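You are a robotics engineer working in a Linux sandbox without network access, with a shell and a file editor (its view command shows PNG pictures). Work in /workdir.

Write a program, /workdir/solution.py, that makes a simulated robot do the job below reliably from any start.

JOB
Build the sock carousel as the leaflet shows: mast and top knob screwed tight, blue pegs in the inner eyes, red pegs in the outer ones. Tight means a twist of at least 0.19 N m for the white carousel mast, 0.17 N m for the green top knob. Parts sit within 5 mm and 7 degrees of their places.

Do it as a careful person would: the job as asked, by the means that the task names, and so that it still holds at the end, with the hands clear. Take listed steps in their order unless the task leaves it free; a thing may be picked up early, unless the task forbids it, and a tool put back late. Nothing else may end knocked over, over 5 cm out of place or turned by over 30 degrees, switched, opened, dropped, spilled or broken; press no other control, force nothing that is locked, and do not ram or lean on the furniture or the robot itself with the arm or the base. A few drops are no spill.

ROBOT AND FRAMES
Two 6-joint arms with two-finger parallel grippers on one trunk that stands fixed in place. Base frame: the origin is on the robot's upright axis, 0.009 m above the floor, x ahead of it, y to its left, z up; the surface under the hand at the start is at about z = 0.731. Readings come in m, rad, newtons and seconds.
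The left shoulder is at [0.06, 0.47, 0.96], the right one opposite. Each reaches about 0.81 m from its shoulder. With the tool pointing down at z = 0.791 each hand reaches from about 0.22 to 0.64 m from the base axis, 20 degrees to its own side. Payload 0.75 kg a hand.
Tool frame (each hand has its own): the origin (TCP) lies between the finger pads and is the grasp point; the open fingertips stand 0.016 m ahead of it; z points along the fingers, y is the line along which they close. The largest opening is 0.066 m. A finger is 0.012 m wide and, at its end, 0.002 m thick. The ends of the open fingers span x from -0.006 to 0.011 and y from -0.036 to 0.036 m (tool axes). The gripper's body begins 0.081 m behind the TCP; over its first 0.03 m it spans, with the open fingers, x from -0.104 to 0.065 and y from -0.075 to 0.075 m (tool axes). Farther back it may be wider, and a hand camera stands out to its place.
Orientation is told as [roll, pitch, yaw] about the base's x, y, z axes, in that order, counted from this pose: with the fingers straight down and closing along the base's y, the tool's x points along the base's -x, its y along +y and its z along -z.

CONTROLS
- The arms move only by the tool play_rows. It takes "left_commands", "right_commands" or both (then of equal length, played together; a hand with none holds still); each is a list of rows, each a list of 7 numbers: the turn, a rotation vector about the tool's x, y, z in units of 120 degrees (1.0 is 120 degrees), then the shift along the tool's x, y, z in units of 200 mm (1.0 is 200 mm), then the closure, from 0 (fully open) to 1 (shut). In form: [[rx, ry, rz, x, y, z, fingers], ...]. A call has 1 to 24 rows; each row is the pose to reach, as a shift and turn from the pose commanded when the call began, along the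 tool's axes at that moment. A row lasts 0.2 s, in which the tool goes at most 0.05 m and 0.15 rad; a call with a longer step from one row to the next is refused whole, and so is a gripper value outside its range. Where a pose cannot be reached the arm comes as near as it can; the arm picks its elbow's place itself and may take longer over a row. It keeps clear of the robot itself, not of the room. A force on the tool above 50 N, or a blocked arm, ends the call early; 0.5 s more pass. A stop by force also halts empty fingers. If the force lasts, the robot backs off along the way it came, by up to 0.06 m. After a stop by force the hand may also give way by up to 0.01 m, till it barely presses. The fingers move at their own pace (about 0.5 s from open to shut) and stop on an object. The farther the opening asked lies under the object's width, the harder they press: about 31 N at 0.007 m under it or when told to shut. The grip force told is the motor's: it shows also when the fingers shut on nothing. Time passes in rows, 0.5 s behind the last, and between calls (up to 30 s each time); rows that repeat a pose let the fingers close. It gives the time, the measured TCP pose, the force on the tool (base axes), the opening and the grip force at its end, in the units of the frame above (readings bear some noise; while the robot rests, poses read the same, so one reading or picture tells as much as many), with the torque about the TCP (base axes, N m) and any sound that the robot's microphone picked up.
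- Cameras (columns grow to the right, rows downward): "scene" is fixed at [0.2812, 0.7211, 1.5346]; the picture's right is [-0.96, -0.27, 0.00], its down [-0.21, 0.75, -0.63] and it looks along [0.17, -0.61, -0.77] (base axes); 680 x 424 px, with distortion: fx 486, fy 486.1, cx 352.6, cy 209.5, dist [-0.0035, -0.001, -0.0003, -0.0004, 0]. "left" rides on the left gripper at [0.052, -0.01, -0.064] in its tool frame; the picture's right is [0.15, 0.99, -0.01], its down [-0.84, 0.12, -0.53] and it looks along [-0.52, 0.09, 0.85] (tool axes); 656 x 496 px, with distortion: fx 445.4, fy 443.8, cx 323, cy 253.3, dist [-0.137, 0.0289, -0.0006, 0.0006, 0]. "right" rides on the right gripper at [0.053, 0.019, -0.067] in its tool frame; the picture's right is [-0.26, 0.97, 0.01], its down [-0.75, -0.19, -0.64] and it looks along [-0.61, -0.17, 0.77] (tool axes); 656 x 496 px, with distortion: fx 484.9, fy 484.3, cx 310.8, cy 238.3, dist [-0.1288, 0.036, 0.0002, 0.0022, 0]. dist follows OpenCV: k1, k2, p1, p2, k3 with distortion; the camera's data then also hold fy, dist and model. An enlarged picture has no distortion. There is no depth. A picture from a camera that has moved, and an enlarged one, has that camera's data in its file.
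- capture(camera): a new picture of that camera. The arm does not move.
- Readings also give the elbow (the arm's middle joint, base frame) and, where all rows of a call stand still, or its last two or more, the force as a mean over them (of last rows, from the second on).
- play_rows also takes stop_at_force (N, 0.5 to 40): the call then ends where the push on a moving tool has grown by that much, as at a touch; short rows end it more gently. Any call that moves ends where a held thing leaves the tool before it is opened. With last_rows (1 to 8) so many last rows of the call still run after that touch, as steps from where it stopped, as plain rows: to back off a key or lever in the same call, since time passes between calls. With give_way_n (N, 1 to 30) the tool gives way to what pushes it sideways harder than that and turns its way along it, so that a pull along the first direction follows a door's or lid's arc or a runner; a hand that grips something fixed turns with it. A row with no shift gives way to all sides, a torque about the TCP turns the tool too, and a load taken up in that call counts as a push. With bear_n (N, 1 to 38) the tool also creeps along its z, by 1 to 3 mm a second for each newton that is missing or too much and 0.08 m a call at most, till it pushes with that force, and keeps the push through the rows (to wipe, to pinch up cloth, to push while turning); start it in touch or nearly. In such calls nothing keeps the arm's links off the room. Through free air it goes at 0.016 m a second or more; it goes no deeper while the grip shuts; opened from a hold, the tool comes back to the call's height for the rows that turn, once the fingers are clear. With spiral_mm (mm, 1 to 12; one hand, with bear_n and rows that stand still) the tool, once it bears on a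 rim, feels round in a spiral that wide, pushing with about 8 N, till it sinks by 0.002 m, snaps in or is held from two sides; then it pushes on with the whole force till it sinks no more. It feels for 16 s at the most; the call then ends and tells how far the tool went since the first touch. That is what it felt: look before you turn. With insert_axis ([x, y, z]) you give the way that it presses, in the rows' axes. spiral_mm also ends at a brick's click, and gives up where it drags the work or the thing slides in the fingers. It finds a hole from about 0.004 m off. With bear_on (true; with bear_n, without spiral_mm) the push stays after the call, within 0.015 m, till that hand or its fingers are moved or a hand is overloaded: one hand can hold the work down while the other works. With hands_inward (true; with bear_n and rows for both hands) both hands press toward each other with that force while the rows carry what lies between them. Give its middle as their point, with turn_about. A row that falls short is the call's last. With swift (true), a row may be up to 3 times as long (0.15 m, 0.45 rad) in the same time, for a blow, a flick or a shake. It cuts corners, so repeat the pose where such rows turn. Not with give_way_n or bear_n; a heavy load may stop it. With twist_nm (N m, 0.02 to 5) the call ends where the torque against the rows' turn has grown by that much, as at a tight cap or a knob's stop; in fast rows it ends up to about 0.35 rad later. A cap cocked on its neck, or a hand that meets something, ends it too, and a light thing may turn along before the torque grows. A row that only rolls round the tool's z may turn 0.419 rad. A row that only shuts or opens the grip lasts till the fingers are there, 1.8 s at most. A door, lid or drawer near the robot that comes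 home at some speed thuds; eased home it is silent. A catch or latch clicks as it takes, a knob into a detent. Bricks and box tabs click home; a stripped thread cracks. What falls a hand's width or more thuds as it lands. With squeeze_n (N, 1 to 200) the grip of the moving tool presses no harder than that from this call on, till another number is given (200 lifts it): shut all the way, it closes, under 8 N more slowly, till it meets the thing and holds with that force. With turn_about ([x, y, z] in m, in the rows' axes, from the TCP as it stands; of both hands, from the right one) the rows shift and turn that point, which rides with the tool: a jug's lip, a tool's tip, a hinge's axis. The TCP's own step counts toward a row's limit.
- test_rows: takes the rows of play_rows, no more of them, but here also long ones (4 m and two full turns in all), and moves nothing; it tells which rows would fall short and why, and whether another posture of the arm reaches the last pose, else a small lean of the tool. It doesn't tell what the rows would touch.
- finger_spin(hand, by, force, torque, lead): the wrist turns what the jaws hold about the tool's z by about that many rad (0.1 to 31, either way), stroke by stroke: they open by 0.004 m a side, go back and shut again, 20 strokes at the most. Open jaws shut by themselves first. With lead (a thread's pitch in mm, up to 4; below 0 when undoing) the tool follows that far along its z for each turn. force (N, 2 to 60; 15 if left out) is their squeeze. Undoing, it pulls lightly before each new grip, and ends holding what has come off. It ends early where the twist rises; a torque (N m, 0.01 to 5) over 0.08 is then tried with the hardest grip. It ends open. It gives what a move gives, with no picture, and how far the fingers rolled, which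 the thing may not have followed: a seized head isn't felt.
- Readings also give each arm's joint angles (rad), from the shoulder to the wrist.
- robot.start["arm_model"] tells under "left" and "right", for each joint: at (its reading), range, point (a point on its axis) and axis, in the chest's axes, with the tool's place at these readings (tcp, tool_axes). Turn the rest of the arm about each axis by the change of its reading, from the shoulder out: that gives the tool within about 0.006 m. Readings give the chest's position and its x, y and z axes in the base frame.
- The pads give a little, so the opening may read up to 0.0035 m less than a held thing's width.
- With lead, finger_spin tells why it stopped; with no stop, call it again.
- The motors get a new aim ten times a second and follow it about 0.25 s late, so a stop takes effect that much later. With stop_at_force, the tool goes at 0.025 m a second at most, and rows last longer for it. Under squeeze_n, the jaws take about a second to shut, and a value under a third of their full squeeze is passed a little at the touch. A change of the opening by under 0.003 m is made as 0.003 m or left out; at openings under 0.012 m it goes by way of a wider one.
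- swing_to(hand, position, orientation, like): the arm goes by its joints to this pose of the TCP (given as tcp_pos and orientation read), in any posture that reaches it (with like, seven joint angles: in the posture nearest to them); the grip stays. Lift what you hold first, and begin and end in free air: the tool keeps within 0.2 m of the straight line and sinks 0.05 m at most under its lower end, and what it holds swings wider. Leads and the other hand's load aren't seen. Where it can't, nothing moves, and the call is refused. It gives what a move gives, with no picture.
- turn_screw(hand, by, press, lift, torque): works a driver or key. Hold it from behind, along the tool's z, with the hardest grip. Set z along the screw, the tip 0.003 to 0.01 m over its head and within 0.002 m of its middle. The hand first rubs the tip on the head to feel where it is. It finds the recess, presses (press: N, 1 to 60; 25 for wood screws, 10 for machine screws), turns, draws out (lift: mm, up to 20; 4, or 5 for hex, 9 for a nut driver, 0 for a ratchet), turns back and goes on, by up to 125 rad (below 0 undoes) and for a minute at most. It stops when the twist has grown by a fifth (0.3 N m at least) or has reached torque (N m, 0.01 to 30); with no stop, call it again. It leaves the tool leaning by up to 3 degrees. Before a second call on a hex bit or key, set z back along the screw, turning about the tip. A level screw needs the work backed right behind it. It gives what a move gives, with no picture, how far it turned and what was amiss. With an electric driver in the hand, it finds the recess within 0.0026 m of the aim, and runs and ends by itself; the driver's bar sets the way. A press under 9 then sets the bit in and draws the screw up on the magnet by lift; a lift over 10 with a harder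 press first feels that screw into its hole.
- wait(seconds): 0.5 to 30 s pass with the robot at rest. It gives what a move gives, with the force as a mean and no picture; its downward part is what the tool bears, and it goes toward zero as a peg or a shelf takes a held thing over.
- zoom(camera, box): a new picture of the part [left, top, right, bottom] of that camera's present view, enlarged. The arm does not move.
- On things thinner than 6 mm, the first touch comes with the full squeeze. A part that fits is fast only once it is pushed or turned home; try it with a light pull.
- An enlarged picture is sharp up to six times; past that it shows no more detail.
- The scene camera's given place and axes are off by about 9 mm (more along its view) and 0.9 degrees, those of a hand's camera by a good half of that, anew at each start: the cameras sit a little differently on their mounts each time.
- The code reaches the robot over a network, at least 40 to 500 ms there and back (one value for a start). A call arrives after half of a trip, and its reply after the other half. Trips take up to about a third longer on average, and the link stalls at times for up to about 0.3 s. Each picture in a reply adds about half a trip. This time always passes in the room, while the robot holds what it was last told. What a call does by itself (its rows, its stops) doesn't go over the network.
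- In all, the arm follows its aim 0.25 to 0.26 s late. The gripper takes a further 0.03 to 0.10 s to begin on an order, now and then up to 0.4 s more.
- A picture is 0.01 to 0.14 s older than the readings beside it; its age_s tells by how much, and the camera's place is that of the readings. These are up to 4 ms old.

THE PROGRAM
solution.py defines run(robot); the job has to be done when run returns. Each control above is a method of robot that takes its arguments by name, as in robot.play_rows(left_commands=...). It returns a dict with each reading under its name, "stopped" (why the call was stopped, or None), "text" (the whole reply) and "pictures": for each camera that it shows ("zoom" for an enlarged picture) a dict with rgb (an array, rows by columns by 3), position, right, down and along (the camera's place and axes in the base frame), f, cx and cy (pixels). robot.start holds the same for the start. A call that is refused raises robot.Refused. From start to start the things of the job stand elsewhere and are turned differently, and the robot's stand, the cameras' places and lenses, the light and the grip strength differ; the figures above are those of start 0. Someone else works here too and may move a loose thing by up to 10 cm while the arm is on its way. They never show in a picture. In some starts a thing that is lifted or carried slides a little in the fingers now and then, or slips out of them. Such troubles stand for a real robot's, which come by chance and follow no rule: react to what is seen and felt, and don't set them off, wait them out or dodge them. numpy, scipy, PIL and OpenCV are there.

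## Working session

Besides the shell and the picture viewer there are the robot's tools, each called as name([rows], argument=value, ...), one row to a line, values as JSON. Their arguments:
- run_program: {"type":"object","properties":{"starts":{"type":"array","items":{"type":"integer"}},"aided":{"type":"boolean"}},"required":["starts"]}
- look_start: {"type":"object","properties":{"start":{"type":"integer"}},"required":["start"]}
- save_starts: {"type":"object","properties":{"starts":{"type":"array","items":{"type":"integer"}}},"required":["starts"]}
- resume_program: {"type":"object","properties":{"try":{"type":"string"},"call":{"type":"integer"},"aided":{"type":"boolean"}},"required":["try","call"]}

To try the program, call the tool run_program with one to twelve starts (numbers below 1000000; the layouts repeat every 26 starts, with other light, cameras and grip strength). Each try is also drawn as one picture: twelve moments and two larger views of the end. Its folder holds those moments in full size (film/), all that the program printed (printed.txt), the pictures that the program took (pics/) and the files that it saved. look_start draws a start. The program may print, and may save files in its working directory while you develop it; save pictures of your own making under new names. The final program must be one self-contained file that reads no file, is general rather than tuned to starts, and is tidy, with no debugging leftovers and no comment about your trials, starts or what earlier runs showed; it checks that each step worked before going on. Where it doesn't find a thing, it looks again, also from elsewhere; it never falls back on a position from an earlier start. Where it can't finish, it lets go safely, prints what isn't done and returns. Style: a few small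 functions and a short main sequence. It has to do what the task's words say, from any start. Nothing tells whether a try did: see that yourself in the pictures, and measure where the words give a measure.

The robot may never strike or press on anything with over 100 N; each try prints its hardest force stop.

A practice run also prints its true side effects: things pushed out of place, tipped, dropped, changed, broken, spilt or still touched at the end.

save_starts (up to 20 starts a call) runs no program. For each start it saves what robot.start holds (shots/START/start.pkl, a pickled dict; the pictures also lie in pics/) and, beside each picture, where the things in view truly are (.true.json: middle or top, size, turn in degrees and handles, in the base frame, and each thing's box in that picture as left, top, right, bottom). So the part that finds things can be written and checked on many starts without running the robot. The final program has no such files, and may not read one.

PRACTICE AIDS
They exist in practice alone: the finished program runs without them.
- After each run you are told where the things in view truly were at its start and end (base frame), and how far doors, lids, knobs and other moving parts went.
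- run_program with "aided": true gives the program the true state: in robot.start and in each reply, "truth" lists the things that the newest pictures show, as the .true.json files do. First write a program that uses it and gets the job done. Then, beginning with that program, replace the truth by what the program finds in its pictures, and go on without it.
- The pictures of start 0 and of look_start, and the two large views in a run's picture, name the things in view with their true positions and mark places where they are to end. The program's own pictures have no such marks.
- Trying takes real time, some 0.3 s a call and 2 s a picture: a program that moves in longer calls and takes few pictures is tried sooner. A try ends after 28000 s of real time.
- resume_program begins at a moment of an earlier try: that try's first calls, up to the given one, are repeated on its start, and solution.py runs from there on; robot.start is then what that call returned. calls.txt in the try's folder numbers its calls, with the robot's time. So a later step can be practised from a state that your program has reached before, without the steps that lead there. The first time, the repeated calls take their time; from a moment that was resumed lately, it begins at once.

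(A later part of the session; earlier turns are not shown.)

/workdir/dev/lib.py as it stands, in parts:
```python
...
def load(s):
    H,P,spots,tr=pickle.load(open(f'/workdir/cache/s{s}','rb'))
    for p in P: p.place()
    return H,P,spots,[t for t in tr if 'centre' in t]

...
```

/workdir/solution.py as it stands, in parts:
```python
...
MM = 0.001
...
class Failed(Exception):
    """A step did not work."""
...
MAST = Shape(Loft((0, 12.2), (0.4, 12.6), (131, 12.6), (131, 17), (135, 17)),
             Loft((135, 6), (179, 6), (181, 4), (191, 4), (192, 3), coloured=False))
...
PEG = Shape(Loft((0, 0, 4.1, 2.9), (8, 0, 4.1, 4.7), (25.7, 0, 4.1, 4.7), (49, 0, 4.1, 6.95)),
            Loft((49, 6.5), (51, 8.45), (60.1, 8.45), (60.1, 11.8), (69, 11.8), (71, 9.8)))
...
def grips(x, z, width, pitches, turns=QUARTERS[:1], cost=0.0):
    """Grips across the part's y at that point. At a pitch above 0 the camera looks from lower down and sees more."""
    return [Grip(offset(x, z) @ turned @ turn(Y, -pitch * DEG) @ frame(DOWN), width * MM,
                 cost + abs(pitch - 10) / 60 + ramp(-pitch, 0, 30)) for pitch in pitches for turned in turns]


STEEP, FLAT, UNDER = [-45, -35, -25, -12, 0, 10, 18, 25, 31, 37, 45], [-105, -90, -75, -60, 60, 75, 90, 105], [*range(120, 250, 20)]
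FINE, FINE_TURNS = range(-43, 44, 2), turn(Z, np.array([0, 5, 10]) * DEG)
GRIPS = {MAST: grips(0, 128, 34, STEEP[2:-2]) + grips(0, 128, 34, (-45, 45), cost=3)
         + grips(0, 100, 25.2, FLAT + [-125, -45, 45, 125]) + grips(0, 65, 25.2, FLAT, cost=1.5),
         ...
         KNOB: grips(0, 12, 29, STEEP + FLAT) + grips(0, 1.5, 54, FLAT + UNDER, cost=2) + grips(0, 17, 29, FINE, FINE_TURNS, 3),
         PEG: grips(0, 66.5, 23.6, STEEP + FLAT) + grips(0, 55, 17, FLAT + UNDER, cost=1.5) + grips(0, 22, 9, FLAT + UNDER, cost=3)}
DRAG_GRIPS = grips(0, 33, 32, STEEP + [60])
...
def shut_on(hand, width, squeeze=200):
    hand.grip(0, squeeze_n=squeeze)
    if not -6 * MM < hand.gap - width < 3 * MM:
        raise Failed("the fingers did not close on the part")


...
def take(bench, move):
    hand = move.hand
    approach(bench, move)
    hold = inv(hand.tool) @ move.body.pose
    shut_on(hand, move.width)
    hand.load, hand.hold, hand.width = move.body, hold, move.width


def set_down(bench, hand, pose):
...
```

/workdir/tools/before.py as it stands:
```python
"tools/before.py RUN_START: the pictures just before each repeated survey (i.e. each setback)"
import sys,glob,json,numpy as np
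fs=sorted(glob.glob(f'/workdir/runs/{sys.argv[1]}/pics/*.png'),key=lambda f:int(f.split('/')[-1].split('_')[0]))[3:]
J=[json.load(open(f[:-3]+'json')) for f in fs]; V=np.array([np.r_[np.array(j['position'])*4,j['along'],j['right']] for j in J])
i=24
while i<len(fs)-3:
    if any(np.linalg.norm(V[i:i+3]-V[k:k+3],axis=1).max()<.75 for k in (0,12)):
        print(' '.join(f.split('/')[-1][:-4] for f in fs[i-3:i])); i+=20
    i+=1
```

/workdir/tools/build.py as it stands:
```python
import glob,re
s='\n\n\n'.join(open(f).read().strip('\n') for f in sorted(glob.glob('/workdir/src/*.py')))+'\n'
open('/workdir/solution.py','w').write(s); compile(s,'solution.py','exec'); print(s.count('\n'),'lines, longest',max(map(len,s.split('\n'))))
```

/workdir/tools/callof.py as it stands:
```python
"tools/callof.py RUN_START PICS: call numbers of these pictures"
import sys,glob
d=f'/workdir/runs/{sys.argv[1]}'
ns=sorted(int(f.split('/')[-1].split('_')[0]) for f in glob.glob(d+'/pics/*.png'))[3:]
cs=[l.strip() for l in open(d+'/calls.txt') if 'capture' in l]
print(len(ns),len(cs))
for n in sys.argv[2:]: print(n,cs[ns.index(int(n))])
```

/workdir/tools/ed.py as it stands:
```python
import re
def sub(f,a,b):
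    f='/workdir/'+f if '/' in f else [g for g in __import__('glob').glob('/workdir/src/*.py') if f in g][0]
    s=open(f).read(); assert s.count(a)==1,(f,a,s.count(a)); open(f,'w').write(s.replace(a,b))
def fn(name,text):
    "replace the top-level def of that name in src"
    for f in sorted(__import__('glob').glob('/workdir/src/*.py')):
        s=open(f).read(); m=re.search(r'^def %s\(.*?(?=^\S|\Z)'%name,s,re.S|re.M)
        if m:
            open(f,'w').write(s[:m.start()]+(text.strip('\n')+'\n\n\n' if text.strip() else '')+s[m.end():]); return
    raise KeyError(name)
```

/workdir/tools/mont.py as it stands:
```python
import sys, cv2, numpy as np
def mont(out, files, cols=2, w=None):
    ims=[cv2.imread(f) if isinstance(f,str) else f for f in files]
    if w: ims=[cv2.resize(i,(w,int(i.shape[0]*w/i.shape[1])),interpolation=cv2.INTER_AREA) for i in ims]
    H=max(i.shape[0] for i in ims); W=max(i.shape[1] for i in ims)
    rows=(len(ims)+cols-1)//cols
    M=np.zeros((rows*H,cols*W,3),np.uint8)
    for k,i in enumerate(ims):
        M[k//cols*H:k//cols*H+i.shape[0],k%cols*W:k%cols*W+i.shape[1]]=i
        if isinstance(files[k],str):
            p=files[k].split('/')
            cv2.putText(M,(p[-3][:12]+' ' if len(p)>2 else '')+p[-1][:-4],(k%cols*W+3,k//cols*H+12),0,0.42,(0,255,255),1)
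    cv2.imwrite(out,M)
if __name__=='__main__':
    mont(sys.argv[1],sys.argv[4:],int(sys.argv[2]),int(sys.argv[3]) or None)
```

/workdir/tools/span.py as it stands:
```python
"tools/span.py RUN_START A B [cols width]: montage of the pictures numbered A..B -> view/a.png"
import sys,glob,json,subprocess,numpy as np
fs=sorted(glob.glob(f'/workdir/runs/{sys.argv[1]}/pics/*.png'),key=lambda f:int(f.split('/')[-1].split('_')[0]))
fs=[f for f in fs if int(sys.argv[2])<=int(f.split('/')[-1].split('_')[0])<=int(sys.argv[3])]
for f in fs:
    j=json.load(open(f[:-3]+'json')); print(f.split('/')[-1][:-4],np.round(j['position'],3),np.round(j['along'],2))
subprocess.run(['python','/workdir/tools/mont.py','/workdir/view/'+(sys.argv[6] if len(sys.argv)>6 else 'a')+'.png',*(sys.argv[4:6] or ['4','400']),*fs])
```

View /workdir/view/a.png

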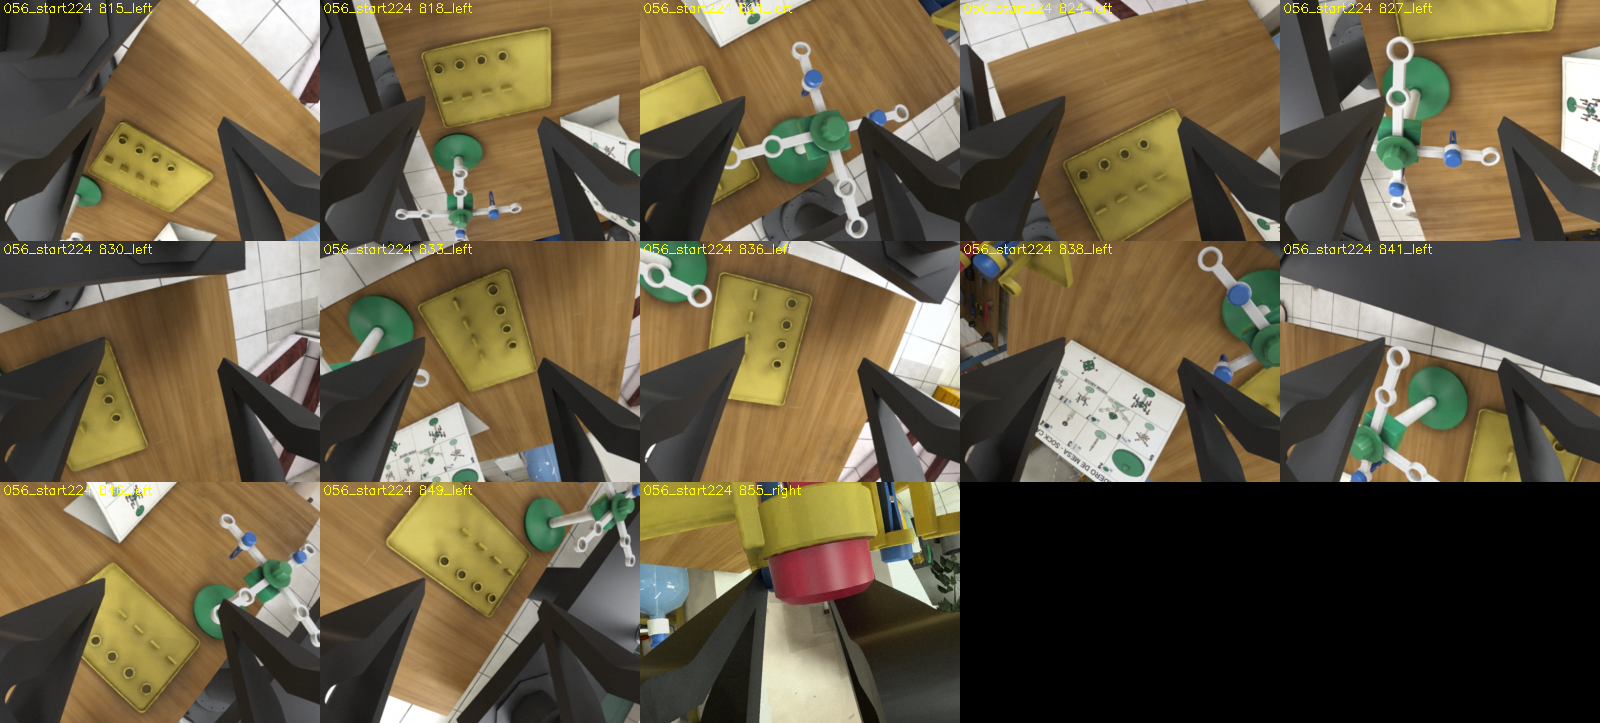

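View /workdir/view/b.png

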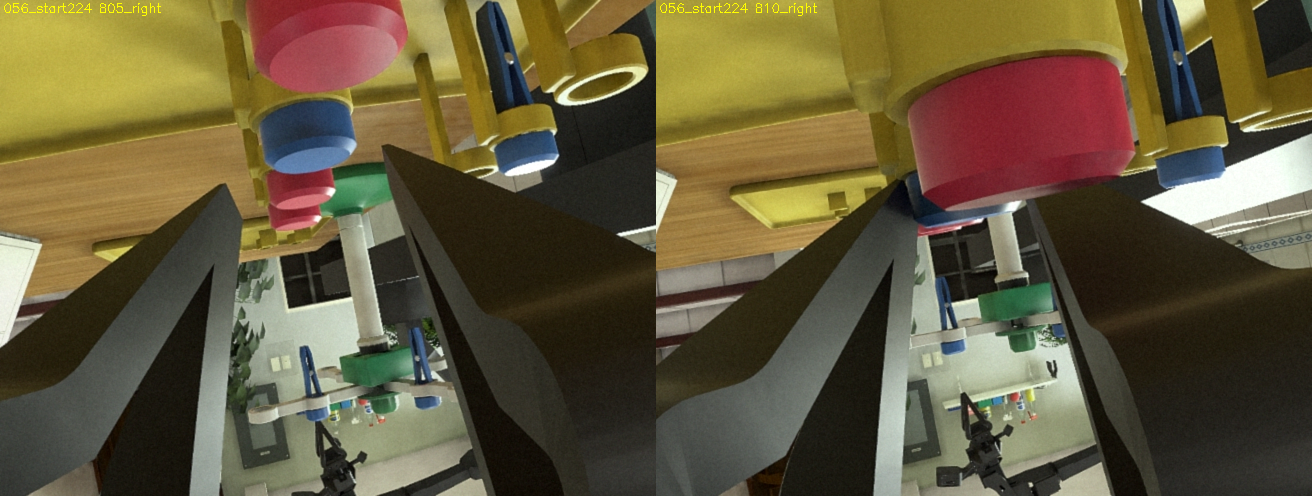

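```bash
cd /workdir; cat src/55_bench.py src/60_stock.py
```

```text
# ---------------------------------------------------------------- the bench, and moving about over it

class Bench:
    """The hands, and what is known of the table and the things on it."""

    def __init__(self, robot):
        last_reply = dict(robot.start)
        self.hands = [Hand(robot, side, last_reply) for side in SHOULDER]
        self.errors = (Failed, robot.Refused)
        self.height, self.table = 0.75, np.ones(GRID)
        self.fixtures, self.loose, self.built = [Body(TRUNK, "black", np.eye(4))], [], []
        self.trays, self.tray_regions = [], {}
        self.not_home, self.peg_force = {}, 18
        self.setbacks, self.patience = 0, 14

    @property
    def foot(self):
        return self.built[0]

    def bodies(self, *but):
        loads = [hand.load for hand in self.hands if hand.load]
        return [body for body in self.fixtures + self.trays + self.loose + self.built + loads if body not in but]

    def in_view(self, *but):
        return self.bodies(*but) + [body for hand in self.hands if hand.load for body in fingers(hand.tool, hand.gap)]

    def model(self, step):
        return Body(step.shape, step.colour, np.eye(4), self.foot.scale)

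    def build_in(self, part, seat):
        self.built.append(part)
        self.not_home[part] = seat

    def empty_hands(self):
        return [hand for hand in self.hands if not hand.load]

    def holder(self):
        return next((hand for hand in self.hands if hand.load), None)

    def other(self, hand):
        return self.hands[hand is self.hands[0]]

    def nearest_hand(self, point):
        return min(self.hands, key=lambda hand: norm(point - SHOULDER[hand.side]))

    def within_table(self, points):
        return look_up(self.table, cells_of(points[..., :2] - CORNER))


def of_kind(bodies, step):
    return [body for body in bodies if (body.shape, body.colour) == (step.shape, step.colour)]


def hand_balls(hand, q, gap, with_load):
    """Centres and radii of balls that cover the fingers, the gripper, its cameras, the forearm and the load."""
    balls = [(0, y, -92, 27) for y in (-54, -27, 0, 27, 54)] + [(55, hand.mount[1, 3] / MM, -75, 23)]
    balls += [(-80, 0, -130, 42), (-40, 0, -112, 28), (0, 0, -130, 40), (0, 0, -170, 40)]
    for sign, z in itertools.product((1, -1), (15.2, 11, 5, -3, -14, -28, -45, -62)):
        sections = finger(sign, gap / MM).sections / MM
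        length, radius, x, y = (np.interp(z, sections[:, 0], column) for column in sections.T[2:])
        balls += [(x + k * (length - radius), y, z, radius) for k in (-1, 0, 1)]
    if hand.load and with_load:
        outside = hand.load.at(hand.hold).to_world(hand.load.shape.edges[:, 0]) / MM
        balls += [(*point, 3) for point in outside[::len(outside) // 30]]
    balls, frames = np.array(balls) * MM, chain(hand.side, q)
    forearm = apply(frames[2], np.outer(np.arange(6), -0.05 * Z))
    return np.concatenate([apply(frames[5], balls[:, :3]), forearm], -2), np.r_[balls[:, 3], [0.04] * 6]


def room_at(bench, hand, points, ignored=(), planning=False):
    """How far the points are from everything but this hand and its load. Plans leave out an idle other hand."""
    room = np.minimum(points[..., 2] - bench.height + MM, 0.07)
    for body in bench.bodies(hand.load, *ignored):
        local = body.to_local(points.reshape(-1, 3)).reshape(points.shape)
        near = np.maximum(body.shape.low - local, local - body.shape.high).max(-1) < room
        room[near] = np.minimum(room[near], body.shape.distance(local[near]) * body.scale)
    other = bench.other(hand)
    if other.load or not planning:
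        centres, radii = hand_balls(other, other.goal, other.gap, with_load=False)
        room = np.minimum(room, (cdist(points.reshape(-1, 3), centres) - 1.25 * radii).min(1).reshape(room.shape))
    return room


def clearance(bench, hand, q, gap):
    centres, radii = hand_balls(hand, q, gap, with_load=True)
    return np.min(room_at(bench, hand, centres) - radii, -1)


def effort(bench, hand, poses, gap, ignored=()):
    """How awkward each series of tool poses is; infinite where it is out of reach or in collision.

    The balls and the trays' shapes are a little too large, so after setbacks a slight overlap is a last resort.
    """
    q = inverse(hand.side, poses)
    able = (joint_room(q).min(-1) > 0.03) & (abs(np.diff(q, axis=-2)).max((-1, -2), initial=0) < 0.9)
    q, costs = q[able], np.full(able.shape, np.inf)
    if able.any():
        centres, radii = hand_balls(hand, q, gap, with_load=False)
        room, wanted = room_at(bench, hand, centres, ignored, planning=True).min(-2) - radii, 7 * MM + radii / 2
        strain = 1.5 * ramp(q[..., 2], 1.1, 0.45) ** 2 + ramp(q[..., 4], 0.7, 0.2) + abs(q) @ [0, 0, 0, 0.15, 0, 0.05]
        strain = strain.mean(-1) + ramp(joint_room(q).min(-1), 0.15, 0)
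        crowding = np.sum((np.maximum(wanted - room, 0) / (22 * MM)) ** 2, -1) + 3 * ramp(room.min(-1), 3 * MM, -MM)
        overlap = np.maximum(-room.min(-1) / MM - 0.5, 0)
        costs[able] = np.where(overlap <= min(bench.setbacks, 4), strain + crowding + 6 * overlap, np.inf)
    return costs + random.uniform(0, 0.3 * min(bench.setbacks, 3), costs.shape)


def route(bench, hand, begin, goal):
    """A path of the joints that keeps clear of things and keeps a load over the table, and by how much it fails to."""
    shares = np.linspace(0, 1, 36)
    straight = begin + np.outer(shares, goal - begin)
    detours, trials = np.sin(np.pi * np.outer(shares, [1, 2, 3])) / [1, 2, 3], np.zeros((1, 3, 6))
    for spread in np.geomspace(0.3, 0.08, 8):
        paths = straight + detours @ trials
        room, tool = clearance(bench, hand, paths, max(hand.gap, hand.opening)), forward(hand.side, paths)[..., :3, 3]
        wanted = np.minimum(*[room[0, k] + 0.25 * norm(tool - tool[0, k], axis=-1) for k in (0, -1)]).clip(None, 25 * MM)
        lack = np.maximum(wanted - room, 0) / (10 * MM) + 50 * np.maximum(min(0, joint_room(straight).min()) - joint_room(paths), 0)
        faults = np.sum(lack ** 2 + (0.1 * ramp(bench.within_table(tool), 0.04, 0) if hand.load else 0), 1)
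        best = np.argmin(faults + norm(trials, axis=(1, 2)))
        if faults[best] < 0.7:
            break
        trials = trials[best] + np.r_[0 * trials[:1], random.normal(0, spread, (40, 3, 6)) * [0.6, 1, 1, 0.5, 1, 0.2]]
    collides = room[best].min() < min(0, room[0, 0], room[0, -1]) - 3 * MM
    return paths[best], np.inf if collides else faults[best]


def go(bench, hand, goal):
    """Moves to these joint angles directly or, if that is clearer, by way of the parking place."""
    if abs(goal - hand.goal).max() < 1e-3:
        return
    path, fault = route(bench, hand, hand.goal, goal)
    if fault > 0.7:
        legs, faults = zip(route(bench, hand, hand.goal, hand.parked), route(bench, hand, hand.parked, goal))
        if sum(faults) < fault:
            path, fault = np.vstack(legs), sum(faults)
    if fault == np.inf:
        raise Failed("there is no clear way for the arm")
    if not hand.travel(path):
        raise Failed(f"the {hand.side} arm was stopped: {hand.stopped}")
    if norm((hand.tool - bench.other(hand).tool)[:3, 3]) > 0.3:
        hand.anchor()


def park(bench, hand):
    go(bench, hand, hand.parked)


def go_to(bench, hand, pose):
    if not bench.other(hand).load:
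        park(bench, bench.other(hand))
    go(bench, hand, inverse(hand.side, pose))


# ---------------------------------------------------------------- taking stock

def survey(bench):
    """Pictures of the table by the empty hands; after a setback they are taken from other places."""
    pictures = []
    for hand in bench.empty_hands():
        park(bench, bench.other(hand))
        hand.opening = OPEN
        for q in SURVEY * MIRROR[hand.side] + random.normal(0, 0.04 * min(bench.setbacks, 2), SURVEY.shape):
            if joint_room(q) > 0 and clearance(bench, hand, q, OPEN) > 20 * MM:
                go(bench, hand, q)
                pictures.append(hand.capture())
    return pictures


def look_around(bench, hand, point, count, slant=35 * DEG):
    """Close pictures of a point from so many sides, at about that angle from above."""
    yaw, tilt, roll = np.array(combinations(range(0, 360, 20), range(5, 90, 20), range(0, 360, 45))) * DEG
    ahead = apply(hand.mount, np.array([0, -0.04, 0.22]))
    poses = shift(point) @ turn(Z, yaw) @ turn(Y, tilt) @ frame(DOWN) @ turn(Z, roll) @ shift(-ahead)
    sights, chosen = unit(apply(poses, hand.mount[:3, 3]) - point), []
    costs = effort(bench, hand, shift(np.r_[np.eye(3), -np.eye(3)] * 15 * MM) @ poses[:, None], OPEN)
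    costs += 5 * ramp(abs(angle_between(sights, Z) - slant), 10 * DEG, 45 * DEG)
    on_the_way = point + np.linspace(0.03 * sights, 0.2 * sights, 18)
    costs += 5 * ramp(room_at(bench, hand, on_the_way, planning=True).min(0), 8 * MM, 0)
    while len(chosen) < count and costs.min() < np.inf:
        chosen.append(costs.argmin())
        costs += 5 * ramp(angle_between(sights, sights[chosen[-1]]), 1.3 * slant, 0)
    hand.opening, pictures = OPEN, []
    while chosen:
        chosen.sort(key=lambda k: norm(inverse(hand.side, poses[k]) - hand.goal))
        go_to(bench, hand, poses[chosen.pop(0)])
        pictures.append(hand.capture())
    return pictures


def shows_well(bench, picture, body, point):
    return picture.shows(point, border=25) and outline(body, picture, bench.bodies() + picture.covers)[1].sum() > 30


def find_foot(bench, pictures, scale, scale_slack):
    model = Body(FOOT, "green", np.eye(4), scale)
    for poses in itertools.islice(guesses(model, pictures, np.arange(0.72, 0.81, VOXEL), bench.table > 0, bench.fixtures), 3):
        foot, slack = model.at(poses[0]), (0, 0, 0, 0.02, 0.02, 0.02, scale_slack)
        fit([foot], pictures, reach=10 * MM, slack=slack)
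        if fit([foot], pictures, slack=slack).share > 0.4:
            return foot
    raise Failed("the foot is not to be found")


def get_bearings(bench):
    """Calibrates the arms and finds the table, the leaflet, the trays, the foot and the parts."""
    pictures = survey(bench)
    leaflet = find_leaflet(calibrate(bench.hands, pictures))
    for hand, sheet in itertools.product(bench.hands, leaflet):
        white_balance(hand, pictures, sheet)
    bench.fixtures[1:] = leaflet
    foot = find_foot(bench, pictures, 1.0, 0.1)
    bench.built, bench.height = [foot], foot.point()[2]
    bench.table = find_table(plan_view(pictures, bench.height + 4 * MM), foot)
    find_parts(bench, pictures)
    peg_side = np.sign(sum(part.core[1] - foot.core[1] for part in bench.loose if part.shape is PEG))
    for shape, side in ((PEG_TRAY, peg_side), (ARM_TRAY, -peg_side)):
        bench.tray_regions[shape] = (bench.table > 9 * MM) & (side * (CELLS[..., 1] - foot.core[1]) > 0.08)
    find_trays(bench, pictures)


def find_trays(bench, pictures):
    view = plan_view(pictures, bench.height + 9 * MM)
    bench.trays = [find_tray(view, region, shape, bench.foot) for shape, region in bench.tray_regions.items()]


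def centre_holders(bench):
    """Corrects the place of the pegs' tray by the pegs that hang in its holders."""
    tray = next(tray for tray in bench.trays if tray.shape is PEG_TRAY)
    necks = np.reshape([part.point(z=60) for part in bench.loose if part.shape is PEG and part.upright], (-1, 1, 3))
    misses = necks - tray.to_world(HOLDERS * MM)
    misses = misses[(norm(misses, axis=2) < 18 * MM) & (misses[..., 2] > -3 * MM)]
    if len(misses):
        displace([tray], shift(np.median(misses, 0) * [1, 1, 0]))


def search_heights(bench):
    return np.arange(bench.height, max(bench.height + 0.15, *(part.core[2] + 0.06 for part in bench.built)), VOXEL)


def find_parts(bench, pictures):
    bench.loose = []
    for step in STEPS:
        count = COUNT[step.shape] - len(of_kind(bench.bodies(), step))
        if count > 0:
            bench.loose += find(bench.model(step), count, pictures, search_heights(bench), bench.table > 0, bench.bodies())


def find_carousel(bench, pictures):
    """Finds where the carousel stands and how it is turned."""
    displace(bench.built, shift(find_foot(bench, pictures, bench.foot.scale, 0).point() - bench.foot.point()))
    spins, scores = about(bench.foot.point(), turn(Z, np.arange(0, 360, 3) * DEG)), 0
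    for part, p in itertools.product(bench.built, pictures):
        points = apply(spins, part.to_world(part.shape.inside))
        scores += np.sum(p.likeness(part.colour, sample(p.rgb, p.project(points))) * p.shows(points), 1)
    displace(bench.built, spins[scores.argmax()])
    fit(bench.built, pictures, reach=8 * MM, slack=CAROUSEL_SLACK)


def take_stock(bench, step):
    """Finds the carousel anew and, with empty hands, also what is in the seats of this step and all loose parts."""
    pictures, model = survey(bench), bench.model(step)
    if bench.holder():
        return find_carousel(bench, pictures)
    bench.built, bench.not_home = [part for part in bench.built if not of_kind([part], step)], {}
    find_carousel(bench, pictures)
    supposed = {model.at(resting_pose(seat, step, model)): seat for seat in free_seats(bench, step)}
    bench.loose = [*supposed, *(part for part in bench.loose if not any(map(part.overlaps, supposed)))]
    for part, seat in supposed.items():
        if look_into(bench, step, seat, part):
            bench.build_in(part, seat)
    find_trays(bench, pictures)
    find_parts(bench, pictures)


def inspect(bench, part):
    """Makes sure from close by how a part lies."""
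    pictures = look_around(bench, bench.nearest_hand(part.core), part.core, 5)
    near = (bench.table > 0) & (norm(CELLS - part.core[:2], axis=2) < 0.09 + part.core[2] - bench.height)
    found = find(part, 1, pictures, search_heights(bench), near, bench.bodies(part))
    if not found:
        raise Failed("a part is not where it seemed to be")
    slid_or_reversed = about(part.shape.core, turn(X, np.array([[0], [np.pi]]))) @ shift(np.outer(range(-16, 17, 8), MM * Z))
    trials = map(part.at, found[0].place(np.vstack(slid_or_reversed)))
    part.pose = max(trials, key=lambda trial: fit([trial], pictures, bench.bodies(part), 5 * MM).count).pose
    part.share = 1.0


CAROUSEL_SLACK = (0, 0, 0.1, 0.01, 0.01, 0.002, 0)


def slack_of(part):
    return 0.07, 0.07, 0.7 if part.shape is PEG else 0.1, 0.005, 0.005, 0.002, 0


def locate(bench, part, pictures, pivot=None, slack=None):
    """Measures a loose or held part anew."""
    seen, pivot = part.at(part.pose), part.core if pivot is None else pivot
    if best_fit([seen], pictures, bench.in_view(part), slack or slack_of(part), pivot) < 0.4:
        raise Failed("a part is not where it was")
    part.pose = seen.pose


def locate_carousel(bench, part, pictures):
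    """Measures the carousel anew; returns that part of it as it sits within its play, if that can be seen."""
    share, seen = best_fit(bench.built, pictures, bench.in_view(), CAROUSEL_SLACK, bench.foot.point()), part.at(part.pose)
    if best_fit([seen], pictures, bench.in_view(part), (0.003, 0.015, 0.03, 0.002, 0.002, 0.001, 0), part.point()) > 0.4:
        return seen
    if share < 0.45:
        raise Failed("the carousel is not where it was")
    return part.at(part.pose)


def is_in_seat(bench, step, seat, part, pictures):
    """Whether the pictures show the part in that seat; if so, it is measured there."""
    seen = seat._replace(base=locate_carousel(bench, seat.base, pictures))
    trials = [part.at(shift(height * Z) @ resting_pose(seen, step, part)) for height in np.arange(-step.rise, 6 * MM, 5 * MM)]
    guided = *slack_of(part)[:3], 0.3 * MM, 0.3 * MM, 4 * MM, 0
    matches = [fit([trial], pictures, bench.in_view(part), slack=guided, pivot=entry(seen, step, trial)) for trial in trials]
    match, best = max(zip(matches, trials), key=lambda pair: pair[0].count)
    if match.share < 0.5 or not sits_in(best, seen.base.place(seat.pose), step.rise):
        return False
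    measured, straight = seat.base.pose @ inv(seen.base.pose) @ best.pose, resting_pose(seat, step, best)
    part.pose = measured if part.shape is PEG else shift(np.clip((measured - straight)[2, 3], -step.rise, 0) * Z) @ straight
    return True


def shows_seated(bench, step, seat, part, picture):
    in_sight = all(shows_well(bench, picture, body, part.core) for body in (part, seat.base))
    return in_sight and is_in_seat(bench, step, seat, part, [picture])


def look_into(bench, step, seat, part):
    """Whether the part is in that seat. Glare can spoil one picture, so a clear single one will do as well."""
    point = entry(seat, step, part)
    pictures = look_around(bench, bench.nearest_hand(point), point, 2 + min(bench.setbacks, 1), 55 * DEG)
    return is_in_seat(bench, step, seat, part, pictures) or any(shows_seated(bench, step, seat, part, p) for p in pictures)
```

```bash
cd /workdir; cat dev/cks.py dev/rebuild.py src/20_picture.py; grep -n "def stands_out" -A16 src/*.py | cut -d- -f3- ; grep -h "shut_on ->" runs/04[1-5]*/log.txt runs/050*/log.txt runs/055*/log.txt | awk '{w=$6; g=$NF; if (w>21.5&&w<26) print int((g-w)*2+100.5)/2-50}' | sort -n | uniq -c | tr '\n' ';'; ls shots cache | tr '\n' ' '
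```

```text
"checkpoints with the picture taken just before each"
import sys,json; sys.path[:0]=['/workdir/dev']
import lib; from lib import *
def pic_files(run):
    return dict(zip([l.split()[0] for l in open(f'/workdir/runs/{run}/calls.txt') if 'capture' in l],sorted(glob.glob(f'/workdir/runs/{run}/pics/*.png'),key=lambda f:int(f.split('/')[-1].split('_')[0]))[3:]))
def cases(run):
    files=pic_files(run)
    for l in open(f'/workdir/runs/{run}/log.txt'):
        if 'look_back ->' in l:
            n,t=l.split()[:2]; f=f'/workdir/runs/{run}/ck/{t}.pkl'; g=files[n]
            if os.path.exists(f):
                b=pickle.load(open(f,'rb')); h=b.hands['right' in g]
                d=json.load(open(g[:-3]+'json')); d['rgb']=cv2.imread(g)[...,::-1]
                yield n,b,Picture(h,d),l.split('->')[1].strip()
"python dev/rebuild.py RUN STARTS: caches (k = known things, p = bench+pictures) from the survey pictures of an untraced run"
import sys,json; sys.path[:0]=['/workdir/dev']
import warnings; warnings.simplefilter("ignore")
import lib; from lib import *
Bench.__getstate__=lambda s:{k:v for k,v in s.__dict__.items() if k!='errors'}
class R:
    class Refused(Exception): pass
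def picture(b,f):
    h=b.hands['right' in f]; d=json.load(open(f[:-3]+'json')); d['rgb']=cv2.imread(f)[...,::-1]
    T=frame(Rotation.from_matrix(np.c_[d['right'],d['down'],d['along']]).as_matrix(),d['position'])@inv(h.told_mount)
    h.reply[h.side+'_tcp_pos']=T[:3,3]; h.reply[h.side+'_orientation']=Rotation.from_matrix(T[:3,:3]@DOWN).as_euler('xyz')
    return Picture(h,d)
if __name__=='__main__':
  for n in sys.argv[2:]:
    R.start=pickle.load(open(f'/workdir/shots/{n}/start.pkl','rb')); b=Bench(R); t0=time.time()
    fs=sorted(glob.glob(f'/workdir/runs/{sys.argv[1]}_start{n}/pics/*.png'),key=lambda f:int(f.split('/')[-1].split('_')[0]))[3:27]
    P=[picture(b,f) for f in fs]; lib.survey=lambda b:P; get_bearings(b)
    pickle.dump((b.fixtures[1:]+b.trays+b.built+b.loose,b.trays,b.table),open(f'/workdir/cache/k{n}','wb')); pickle.dump((b,P),open(f'/workdir/cache/p{n}','wb'))
    print(n,'%.0fs scale %.3f'%(time.time()-t0,b.foot.scale),len(b.loose),' '.join('%s(%.0f %.0f %.0f)/%.0f/%.2f'%(sname(x),*(1000*(x.core-b.height*Z)),angle_between(x.axis,Z)/DEG,x.share) for x in b.loose if x.shape not in (PEG,ARM) or not x.upright or x.share<.5),flush=True)
# ---------------------------------------------------------------- pictures

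def ramp(value, low, high):
    return np.clip((value - low) / (high - low), 0, 1)


def chroma(rgb):
    return np.diff(np.log(rgb.astype(np.float32) + 8), axis=-1)


def sample(image, pixels):
    """The image's values at a 2-D array of pixel positions."""
    return cv2.remap(image, pixels.astype(np.float32), None, cv2.INTER_LINEAR, borderMode=cv2.BORDER_REPLICATE)


class Picture:
    """A hand camera's picture, free of distortion, with the readings it was taken at."""

    def __init__(self, hand, data):
        self.hand, self.joints, self.gap = hand, hand.motor_joints(), hand.gap
        self.lens = np.array([[data["f"], 0, data["cx"]], [0, data.get("fy", data["f"]), data["cy"]], [0, 0, 1]])
        self.rgb = np.ascontiguousarray(data["rgb"])
        if np.any(data.get("dist", 0)):
            self.rgb = cv2.undistort(self.rgb, self.lens, np.array(data["dist"], float))
        self.size = np.array(self.rgb.shape[1::-1])
        self.place()

    def place(self):
        self.tool = forward(self.hand.side, self.joints + self.hand.offsets)
        self.camera = self.tool @ self.hand.mount
        self.covers = fingers(self.tool, self.gap - 1.5 * MM)

    def project(self, points):
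        image = apply(inv(self.camera), points) @ self.lens.T
        return image[..., :2] / np.maximum(image[..., 2:], 1e-3)

    def shows(self, points, border=3):
        pixels = self.project(points)
        return np.all((pixels > border) & (pixels < self.size - 1 - border), axis=-1)

    def remoteness(self, point):
        """The point's distance, and more if it is out of view or behind the fingers."""
        eye = self.camera[:3, 3]
        return norm(point - eye) + ~self.shows(point) + 0.3 * any(body.blocks(point[None], eye) for body in self.covers)

    def unhidden(self):
        """1 where the hand's own fingers are not in the way."""
        mask = np.ones(self.rgb.shape[:2], np.uint8)
        for body in self.covers:
            edges = body.to_world(body.shape.edges[:, 0])
            pixels = self.project(np.r_[edges, edges - 15 * MM * body.axis])
            cv2.fillConvexPoly(mask, cv2.convexHull(pixels[abs(pixels).max(1) < 3e4].astype(np.int32)), 0)
        return cv2.erode(mask, np.ones((9, 9))).astype(np.float32)

    def likeness(self, colour, rgb):
        """From 0 to 1: how much these pixel values look like that colour."""
        green, blue = np.moveaxis(chroma(rgb) - self.hand.colour_cast, -1, 0)
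        if colour == "red":
            return ramp(0.4 * np.minimum(blue, 0) - green, 0.43, 0.7)
        if colour == "blue":
            return ramp(blue, 0.1, 0.3) * ramp(green, -0.05, 0.1)
        if colour == "green":
            return ramp(green, 0.05, 0.25) * ramp(-blue, -0.08, 0.04)
        if colour == "white":
            return ramp(np.hypot(green, 0.6 * blue), 0.22, 0.12) * ramp(rgb[..., 1] * 1.0, 70, 130)
        return ramp(rgb.max(-1) * 1.0, 120, 80) * ramp(np.hypot(green, 0.6 * blue), 0.3, 0.18)


src/35_fit.py:98:def stands_out(body, picture, cover):
    """From 0 to 1: how well the body's area in the picture agrees with a patch of one colour."""
    pixels = np.transpose(combinations(*np.linspace(0, picture.size - 1, 40).T, [1]))
    ends = apply(picture.camera, 0.5 * pixels @ inv(picture.lens).T)
    area, *hidden = (other.blocks(ends, picture.camera[:3, 3]) for other in (body, cover, *picture.covers))
    free = ~np.any(hidden, 0)
    colours, area = chroma(sample(cv2.blur(picture.rgb, (5, 5)), pixels[None, :, :2]))[0, free], area[free]
    if not area.any():
        return 0.0
    patch = norm(colours - np.median(colours[area], 0), axis=1) < 0.2
    return np.cov(patch, area)[0, 1] / (patch.std() * area.std() + 0.02)


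     37 -2;    537 -1.5;      4 -1;      2 0.5;      2 1;cache: 017e5974.pkl 017e5a1f.pkl 018258b3.pkl 0183b240.pkl 01880070.pkl 018f79f8.pkl 0190dbfc.pkl 0190ea4a.pkl 01920d6a.pkl 01937ce1.pkl 01944856.pkl 01944899.pkl 019486b5.pkl 019de96d.pkl heldarms k0 k1 k10 k11 k12 k13 k14 k15 k16 k17 k18 k19 k2 k20 k21 k216 k217 k22 k221 k23 k24 k3 k36 k4 k5 k6 k7 k8 k9 p13 p14 p15 p16 p17 p18 p19 p20 p21 p216 p217 p22 p221 p23 p24 s0 s1 s10 s11 s12 s2 s3 s36 s4 s5 s6 s7 s8 s9  shots: 0 1 10 11 12 13 14 15 16 17 18 19 2 20 21 216 217 22 221 23 24 26 27 28 29 3 30 31 32 33 34 35 36 37 38 4 5 52 53 54 55 56 57 58 6 7 8 9 grep: runs/050*/log.txt: No such file or directory
```

save_starts(starts=[224,226])

```text
shots/224: start.pkl, pics/000_scene.true.json, pics/000_right.true.json, pics/000_left.true.json
shots/226: start.pkl, pics/000_scene.true.json, pics/000_right.true.json, pics/000_left.true.json
```

```bash
cd /workdir; for f in runs/03[6-9]*/log.txt runs/04[0-9]*/log.txt runs/055*/log.txt; do awk -v f=$f '/approach [A-Z]/{p=$4; for(i=1;i<=NF;i++) if($i=="tilt") t=$(i+1); z=$11} /shut_on ->/{d=$NF-$6; print p, d, f, $1, t, z}' $f; done > /tmp/gaps.txt
python - <<'E'
import numpy as np,collections
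D=collections.defaultdict(list)
for l in open('/tmp/gaps.txt'):
    a=l.split()
    try: D[a[0]].append((float(a[1]),*a[2:]))
    except: pass
for k,v in D.items():
    d=np.array([x[0] for x in v]); print(k,len(d),np.percentile(d,[0,2,50,95,99,100]).round(1))
print(*[x for x in D['PEG'] if x[0]>-1.3],sep='\n')
E
OMP_NUM_THREADS=2 timeout 200 python dev/rebuild.py 056 224
```

```text
PEG 695 [-1.8 -1.8 -1.5 -1.3 -1.2  0.9]
FOOT 44 [-1.  -0.9 -0.6 -0.4 -0.3 -0.3]
MAST 253 [-1.7 -1.6 -1.1 -0.6 -0.6 -0.5]
COLLAR 33 [-3.5 -3.5 -1.7 -1.2 -1.2 -1.2]
HUB 33 [-1.3 -1.1 -0.7 -0.4 -0.2 -0.2]
ARM 147 [-1.6 -1.5 -1.1 -0.9 -0.8  0.6]
KNOB 319 [-0.8 -0.7 -0.1  0.4  0.5  0.5]
(-1.2, 'runs/038_start1/log.txt', '1080', '19', '830.0)')
(-1.2, 'runs/038_start6/log.txt', '855', '23', '979.5)')
(-1.2, 'runs/038_start6/log.txt', '1014', '11', '975.3)')
(-1.2, 'runs/038_start6/log.txt', '1186', '10', '970.6)')
(-1.2, 'runs/041_start38/log.txt', '1318', '10', '996.3)')
(0.8, 'runs/042_start30/log.txt', '918', '45', '820.6)')
(0.5, 'runs/042_start35/log.txt', '1161', '18', '818.8)')
(0.9, 'runs/042_start35/log.txt', '1232', '26', '818.4)')
(0.6, 'runs/043_start60/log.txt', '850', '45', '823.9)')
(-1.1, 'runs/043_start62/log.txt', '922', '10', '991.9)')
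(-1.2, 'runs/055_start221/log.txt', '1047', '24', '966.9)')
224 67s scale 0.959 16 MAST(617 -264 64)/1/0.58 COLLAR(541 225 6)/1/0.71 HUB(543 319 16)/0/0.70 KNOB(598 -186 10)/1/0.97
```

```bash
cd /workdir
python - <<'E'
import sys; sys.path[:0]=['tools']
from ed import *
sub('33_','GRIPS = {MAST:','''# The more the fingers lean, the higher they grip a peg's head, to stay clear of the holder under it.
HEAD_GRIPS = [grips(0, 66.5 + abs(pitch) / 22, 23.6, [pitch])[0] for pitch in STEEP] + grips(0, 66.5, 23.6, FLAT)
GRIPS = {MAST:''')
sub('33_','PEG: grips(0, 66.5, 23.6, STEEP + FLAT) + ','PEG: HEAD_GRIPS + ')
sub('70_','''    shut_on(hand, move.width)
    hand.load, hand.hold''','''    shut_on(hand, move.width)
    if move.body.shape is PEG and hand.gap > 23.2 * MM * move.body.scale:
        raise Failed("the fingers caught more than the peg")
    hand.load, hand.hold''')
E
python tools/build.py; cp solution.py /tmp/solution_v6.py; diff /tmp/solution_v5.py solution.py
(OMP_NUM_THREADS=1 timeout 100 python dev/mock.py 224 2>&1 | tail -3 | cut -c1-250) & (OMP_NUM_THREADS=1 timeout 100 python dev/mock.py 20 2>&1 | tail -3 | cut -c1-250) & for s in 225 226 227; do python tools/before.py 056_start$s; done; wait
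fs=""; for s in 225 226 227; do for p in $(python tools/before.py 056_start$s); do fs="$fs runs/056_start$s/pics/$p.png"; done; done; python tools/mont.py view/a.png 6 280 $fs
```

```text
1903 lines, longest 145
412a413,414
> # The more the fingers lean, the higher they grip a peg's head, to stay clear of the holder under it.
> HEAD_GRIPS = [grips(0, 66.5 + abs(pitch) / 22, 23.6, [pitch])[0] for pitch in STEEP] + grips(0, 66.5, 23.6, FLAT)
420c422
<          PEG: grips(0, 66.5, 23.6, STEEP + FLAT) + grips(0, 55, 17, FLAT + UNDER, cost=1.5) + grips(0, 22, 9, FLAT + UNDER, cost=3)}
---
>          PEG: HEAD_GRIPS + grips(0, 55, 17, FLAT + UNDER, cost=1.5) + grips(0, 22, 9, FLAT + UNDER, cost=3)}
1542a1545,1546
>     if move.body.shape is PEG and hand.gap > 23.2 * MM * move.body.scale:
>         raise Failed("the fingers caught more than the peg")
922_left 925_left 926_right
1069_right 1089_right 1094_right
496_left 505_left 510_left
602_left 605_left 608_left
234_left 248_left 260_left
b:R10/0.4 Setback (blue pegs): the fingers caught more than the peg
Giving up: the fingers caught more than the peg. Not done: blue pegs, red pegs, the last check of tightness.
| sim 929 calls 454 pics 123 cpu 20
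b:R18/0.4 Setback (blue pegs): the fingers caught more than the peg
Giving up: the fingers caught more than the peg. Not done: blue pegs, red pegs, the last check of tightness.
| sim 1005 calls 481 pics 134 cpu 22
```

View /workdir/view/a.png

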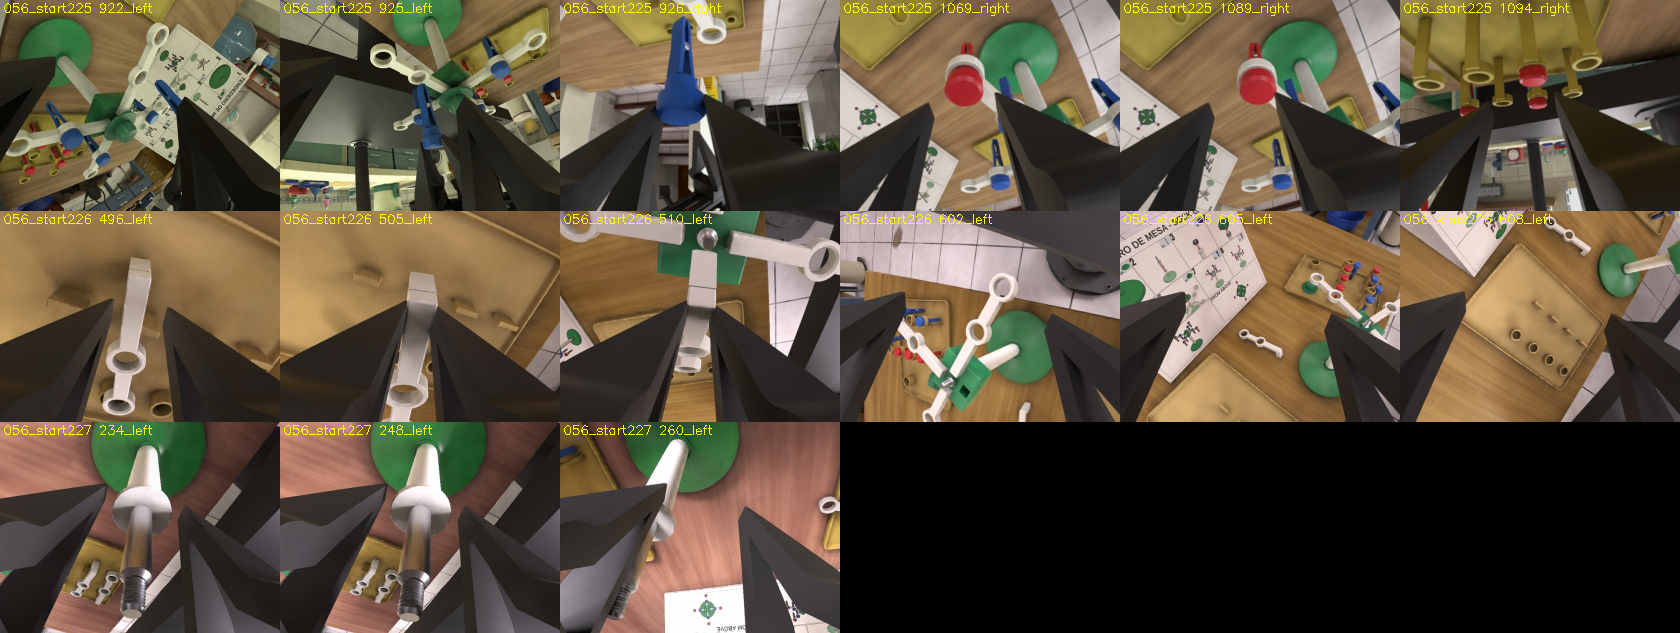

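```bash
cd /workdir; grep -n "gap\|shut_on" dev/mock.py | cut -c1-260; python tools/span.py 056_start227 195 262 4 400; python tools/callof.py 056_start227 234 248 260 | tee /tmp/c.txt; a=$(awk '$1==234{print $2}' /tmp/c.txt); b=$(awk '$1==260{print $2}' /tmp/c.txt); sed -n ${a},${b}p runs/056_start227/calls.txt | tr '\n' ';'; echo; for p in 248 260; do python -c "import json;j=json.load(open('runs/056_start227/pics/${p}_left.json'));print(j['right'],j['down'])"; done
```

```text
13:        if row[6]<1: s.r[side+'_finger_gap']=OPEN*(1-row[6])
18:def shut(h,w,squeeze=0): h.grip(0); h.robot.r[h.side+'_finger_gap']=w
19:lib.shut_on=shut; lib.locate=lambda *a:None; lib.locate_carousel=lambda b,p,pic:p.at(p.pose); lib.look_back=lambda *a:None; lib.pull_tight=lambda h:1; lib.push_in=lambda h,s,p,m:h.slide(p); lib.take_stock=lambda *a:None
195_left [0.322 0.002 1.007] [-0.25  0.53 -0.81]
201_left [0.323 0.002 0.982] [-0.25  0.53 -0.81]
212_left [0.322 0.003 0.98 ] [-0.26  0.53 -0.81]
223_left [0.323 0.003 0.978] [-0.26  0.52 -0.81]
234_left [0.322 0.004 0.977] [-0.26  0.52 -0.81]
248_left [0.32  0.005 0.974] [-0.26  0.53 -0.8 ]
260_left [0.254 0.065 0.986] [ 0.53 -0.2  -0.83]
292 292
234 203 384.7 s capture
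248 216 407.4 s capture
260 227 427.8 s capture
203 384.7 s capture;204 386.1 s play_rows;205 386.9 s play_rows;206 387.7 s play_rows;207 388.8 s play_rows;208 390.2 s play_rows;209 391.3 s play_rows;210 396.8 s play_rows;211 400.6 s play_rows;212 401.7 s play_rows;213 402.7 s play_rows;214 406.5 s play_rows;215 407.3 s swing_to;216 407.4 s capture;217 408.7 s play_rows;218 409.9 s play_rows;219 411.3 s play_rows;220 412.3 s play_rows;221 417.7 s play_rows;222 422.0 s play_rows;223 423.0 s play_rows;224 424.2 s play_rows;225 426.8 s play_rows;226 427.7 s swing_to;227 427.8 s capture;
[-0.9019, -0.4317, 0.009] [-0.3425, 0.7278, 0.5941]
[0.1907, 0.9754, -0.1109] [0.8292, -0.0995, 0.5502]
```

View /workdir/view/a.png

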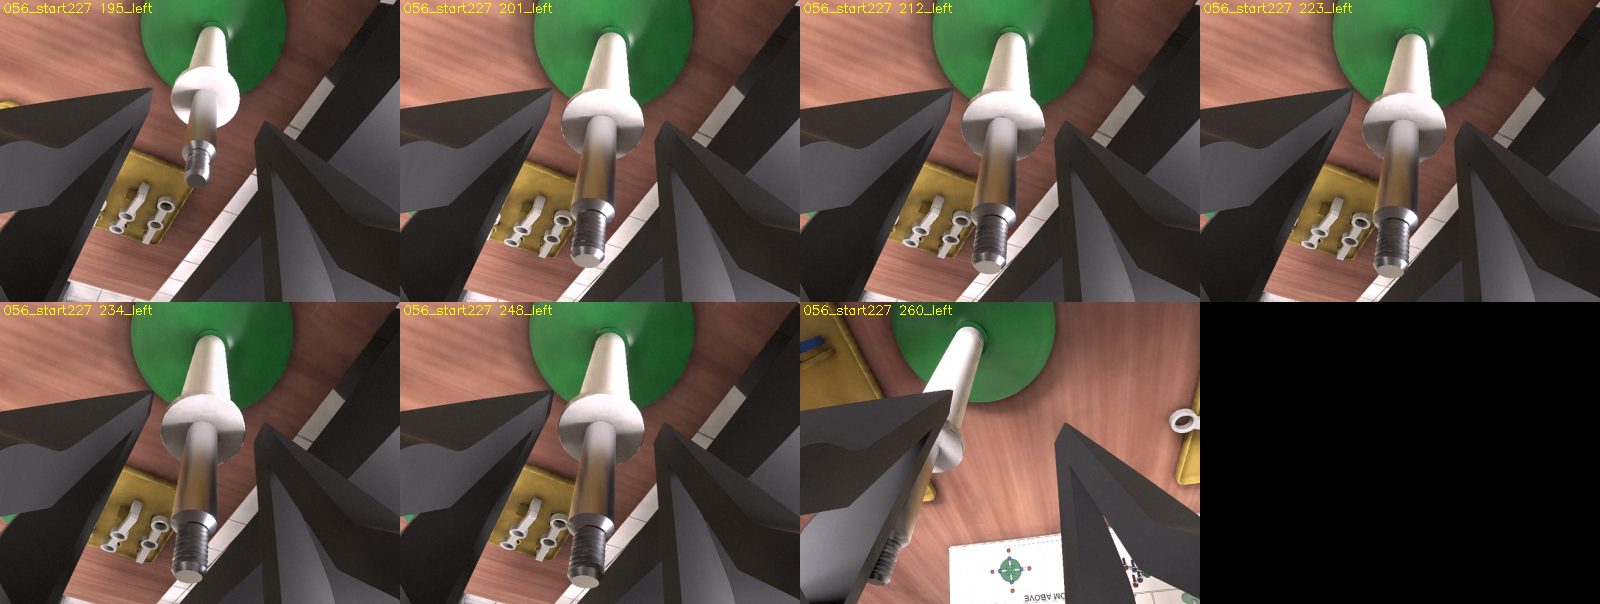

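```bash
cd /workdir; sed -i "18s/finger_gap'\]=w$/finger_gap']=w-.0015/" dev/mock.py; (OMP_NUM_THREADS=1 timeout 100 python dev/mock.py 224 2>&1 | tail -2 | cut -c1-250) & (OMP_NUM_THREADS=1 timeout 100 python dev/mock.py 20 2>&1 | tail -2 | cut -c1-250); wait; cmp solution.py /tmp/solution_v6.py && echo v6
```

```text
Giving up: the fingers caught more than the peg. Not done: blue pegs, red pegs, the last check of tightness.
| sim 929 calls 454 pics 123 cpu 20
Giving up: the fingers caught more than the peg. Not done: blue pegs, red pegs, the last check of tightness.
| sim 1005 calls 481 pics 134 cpu 23
v6
```

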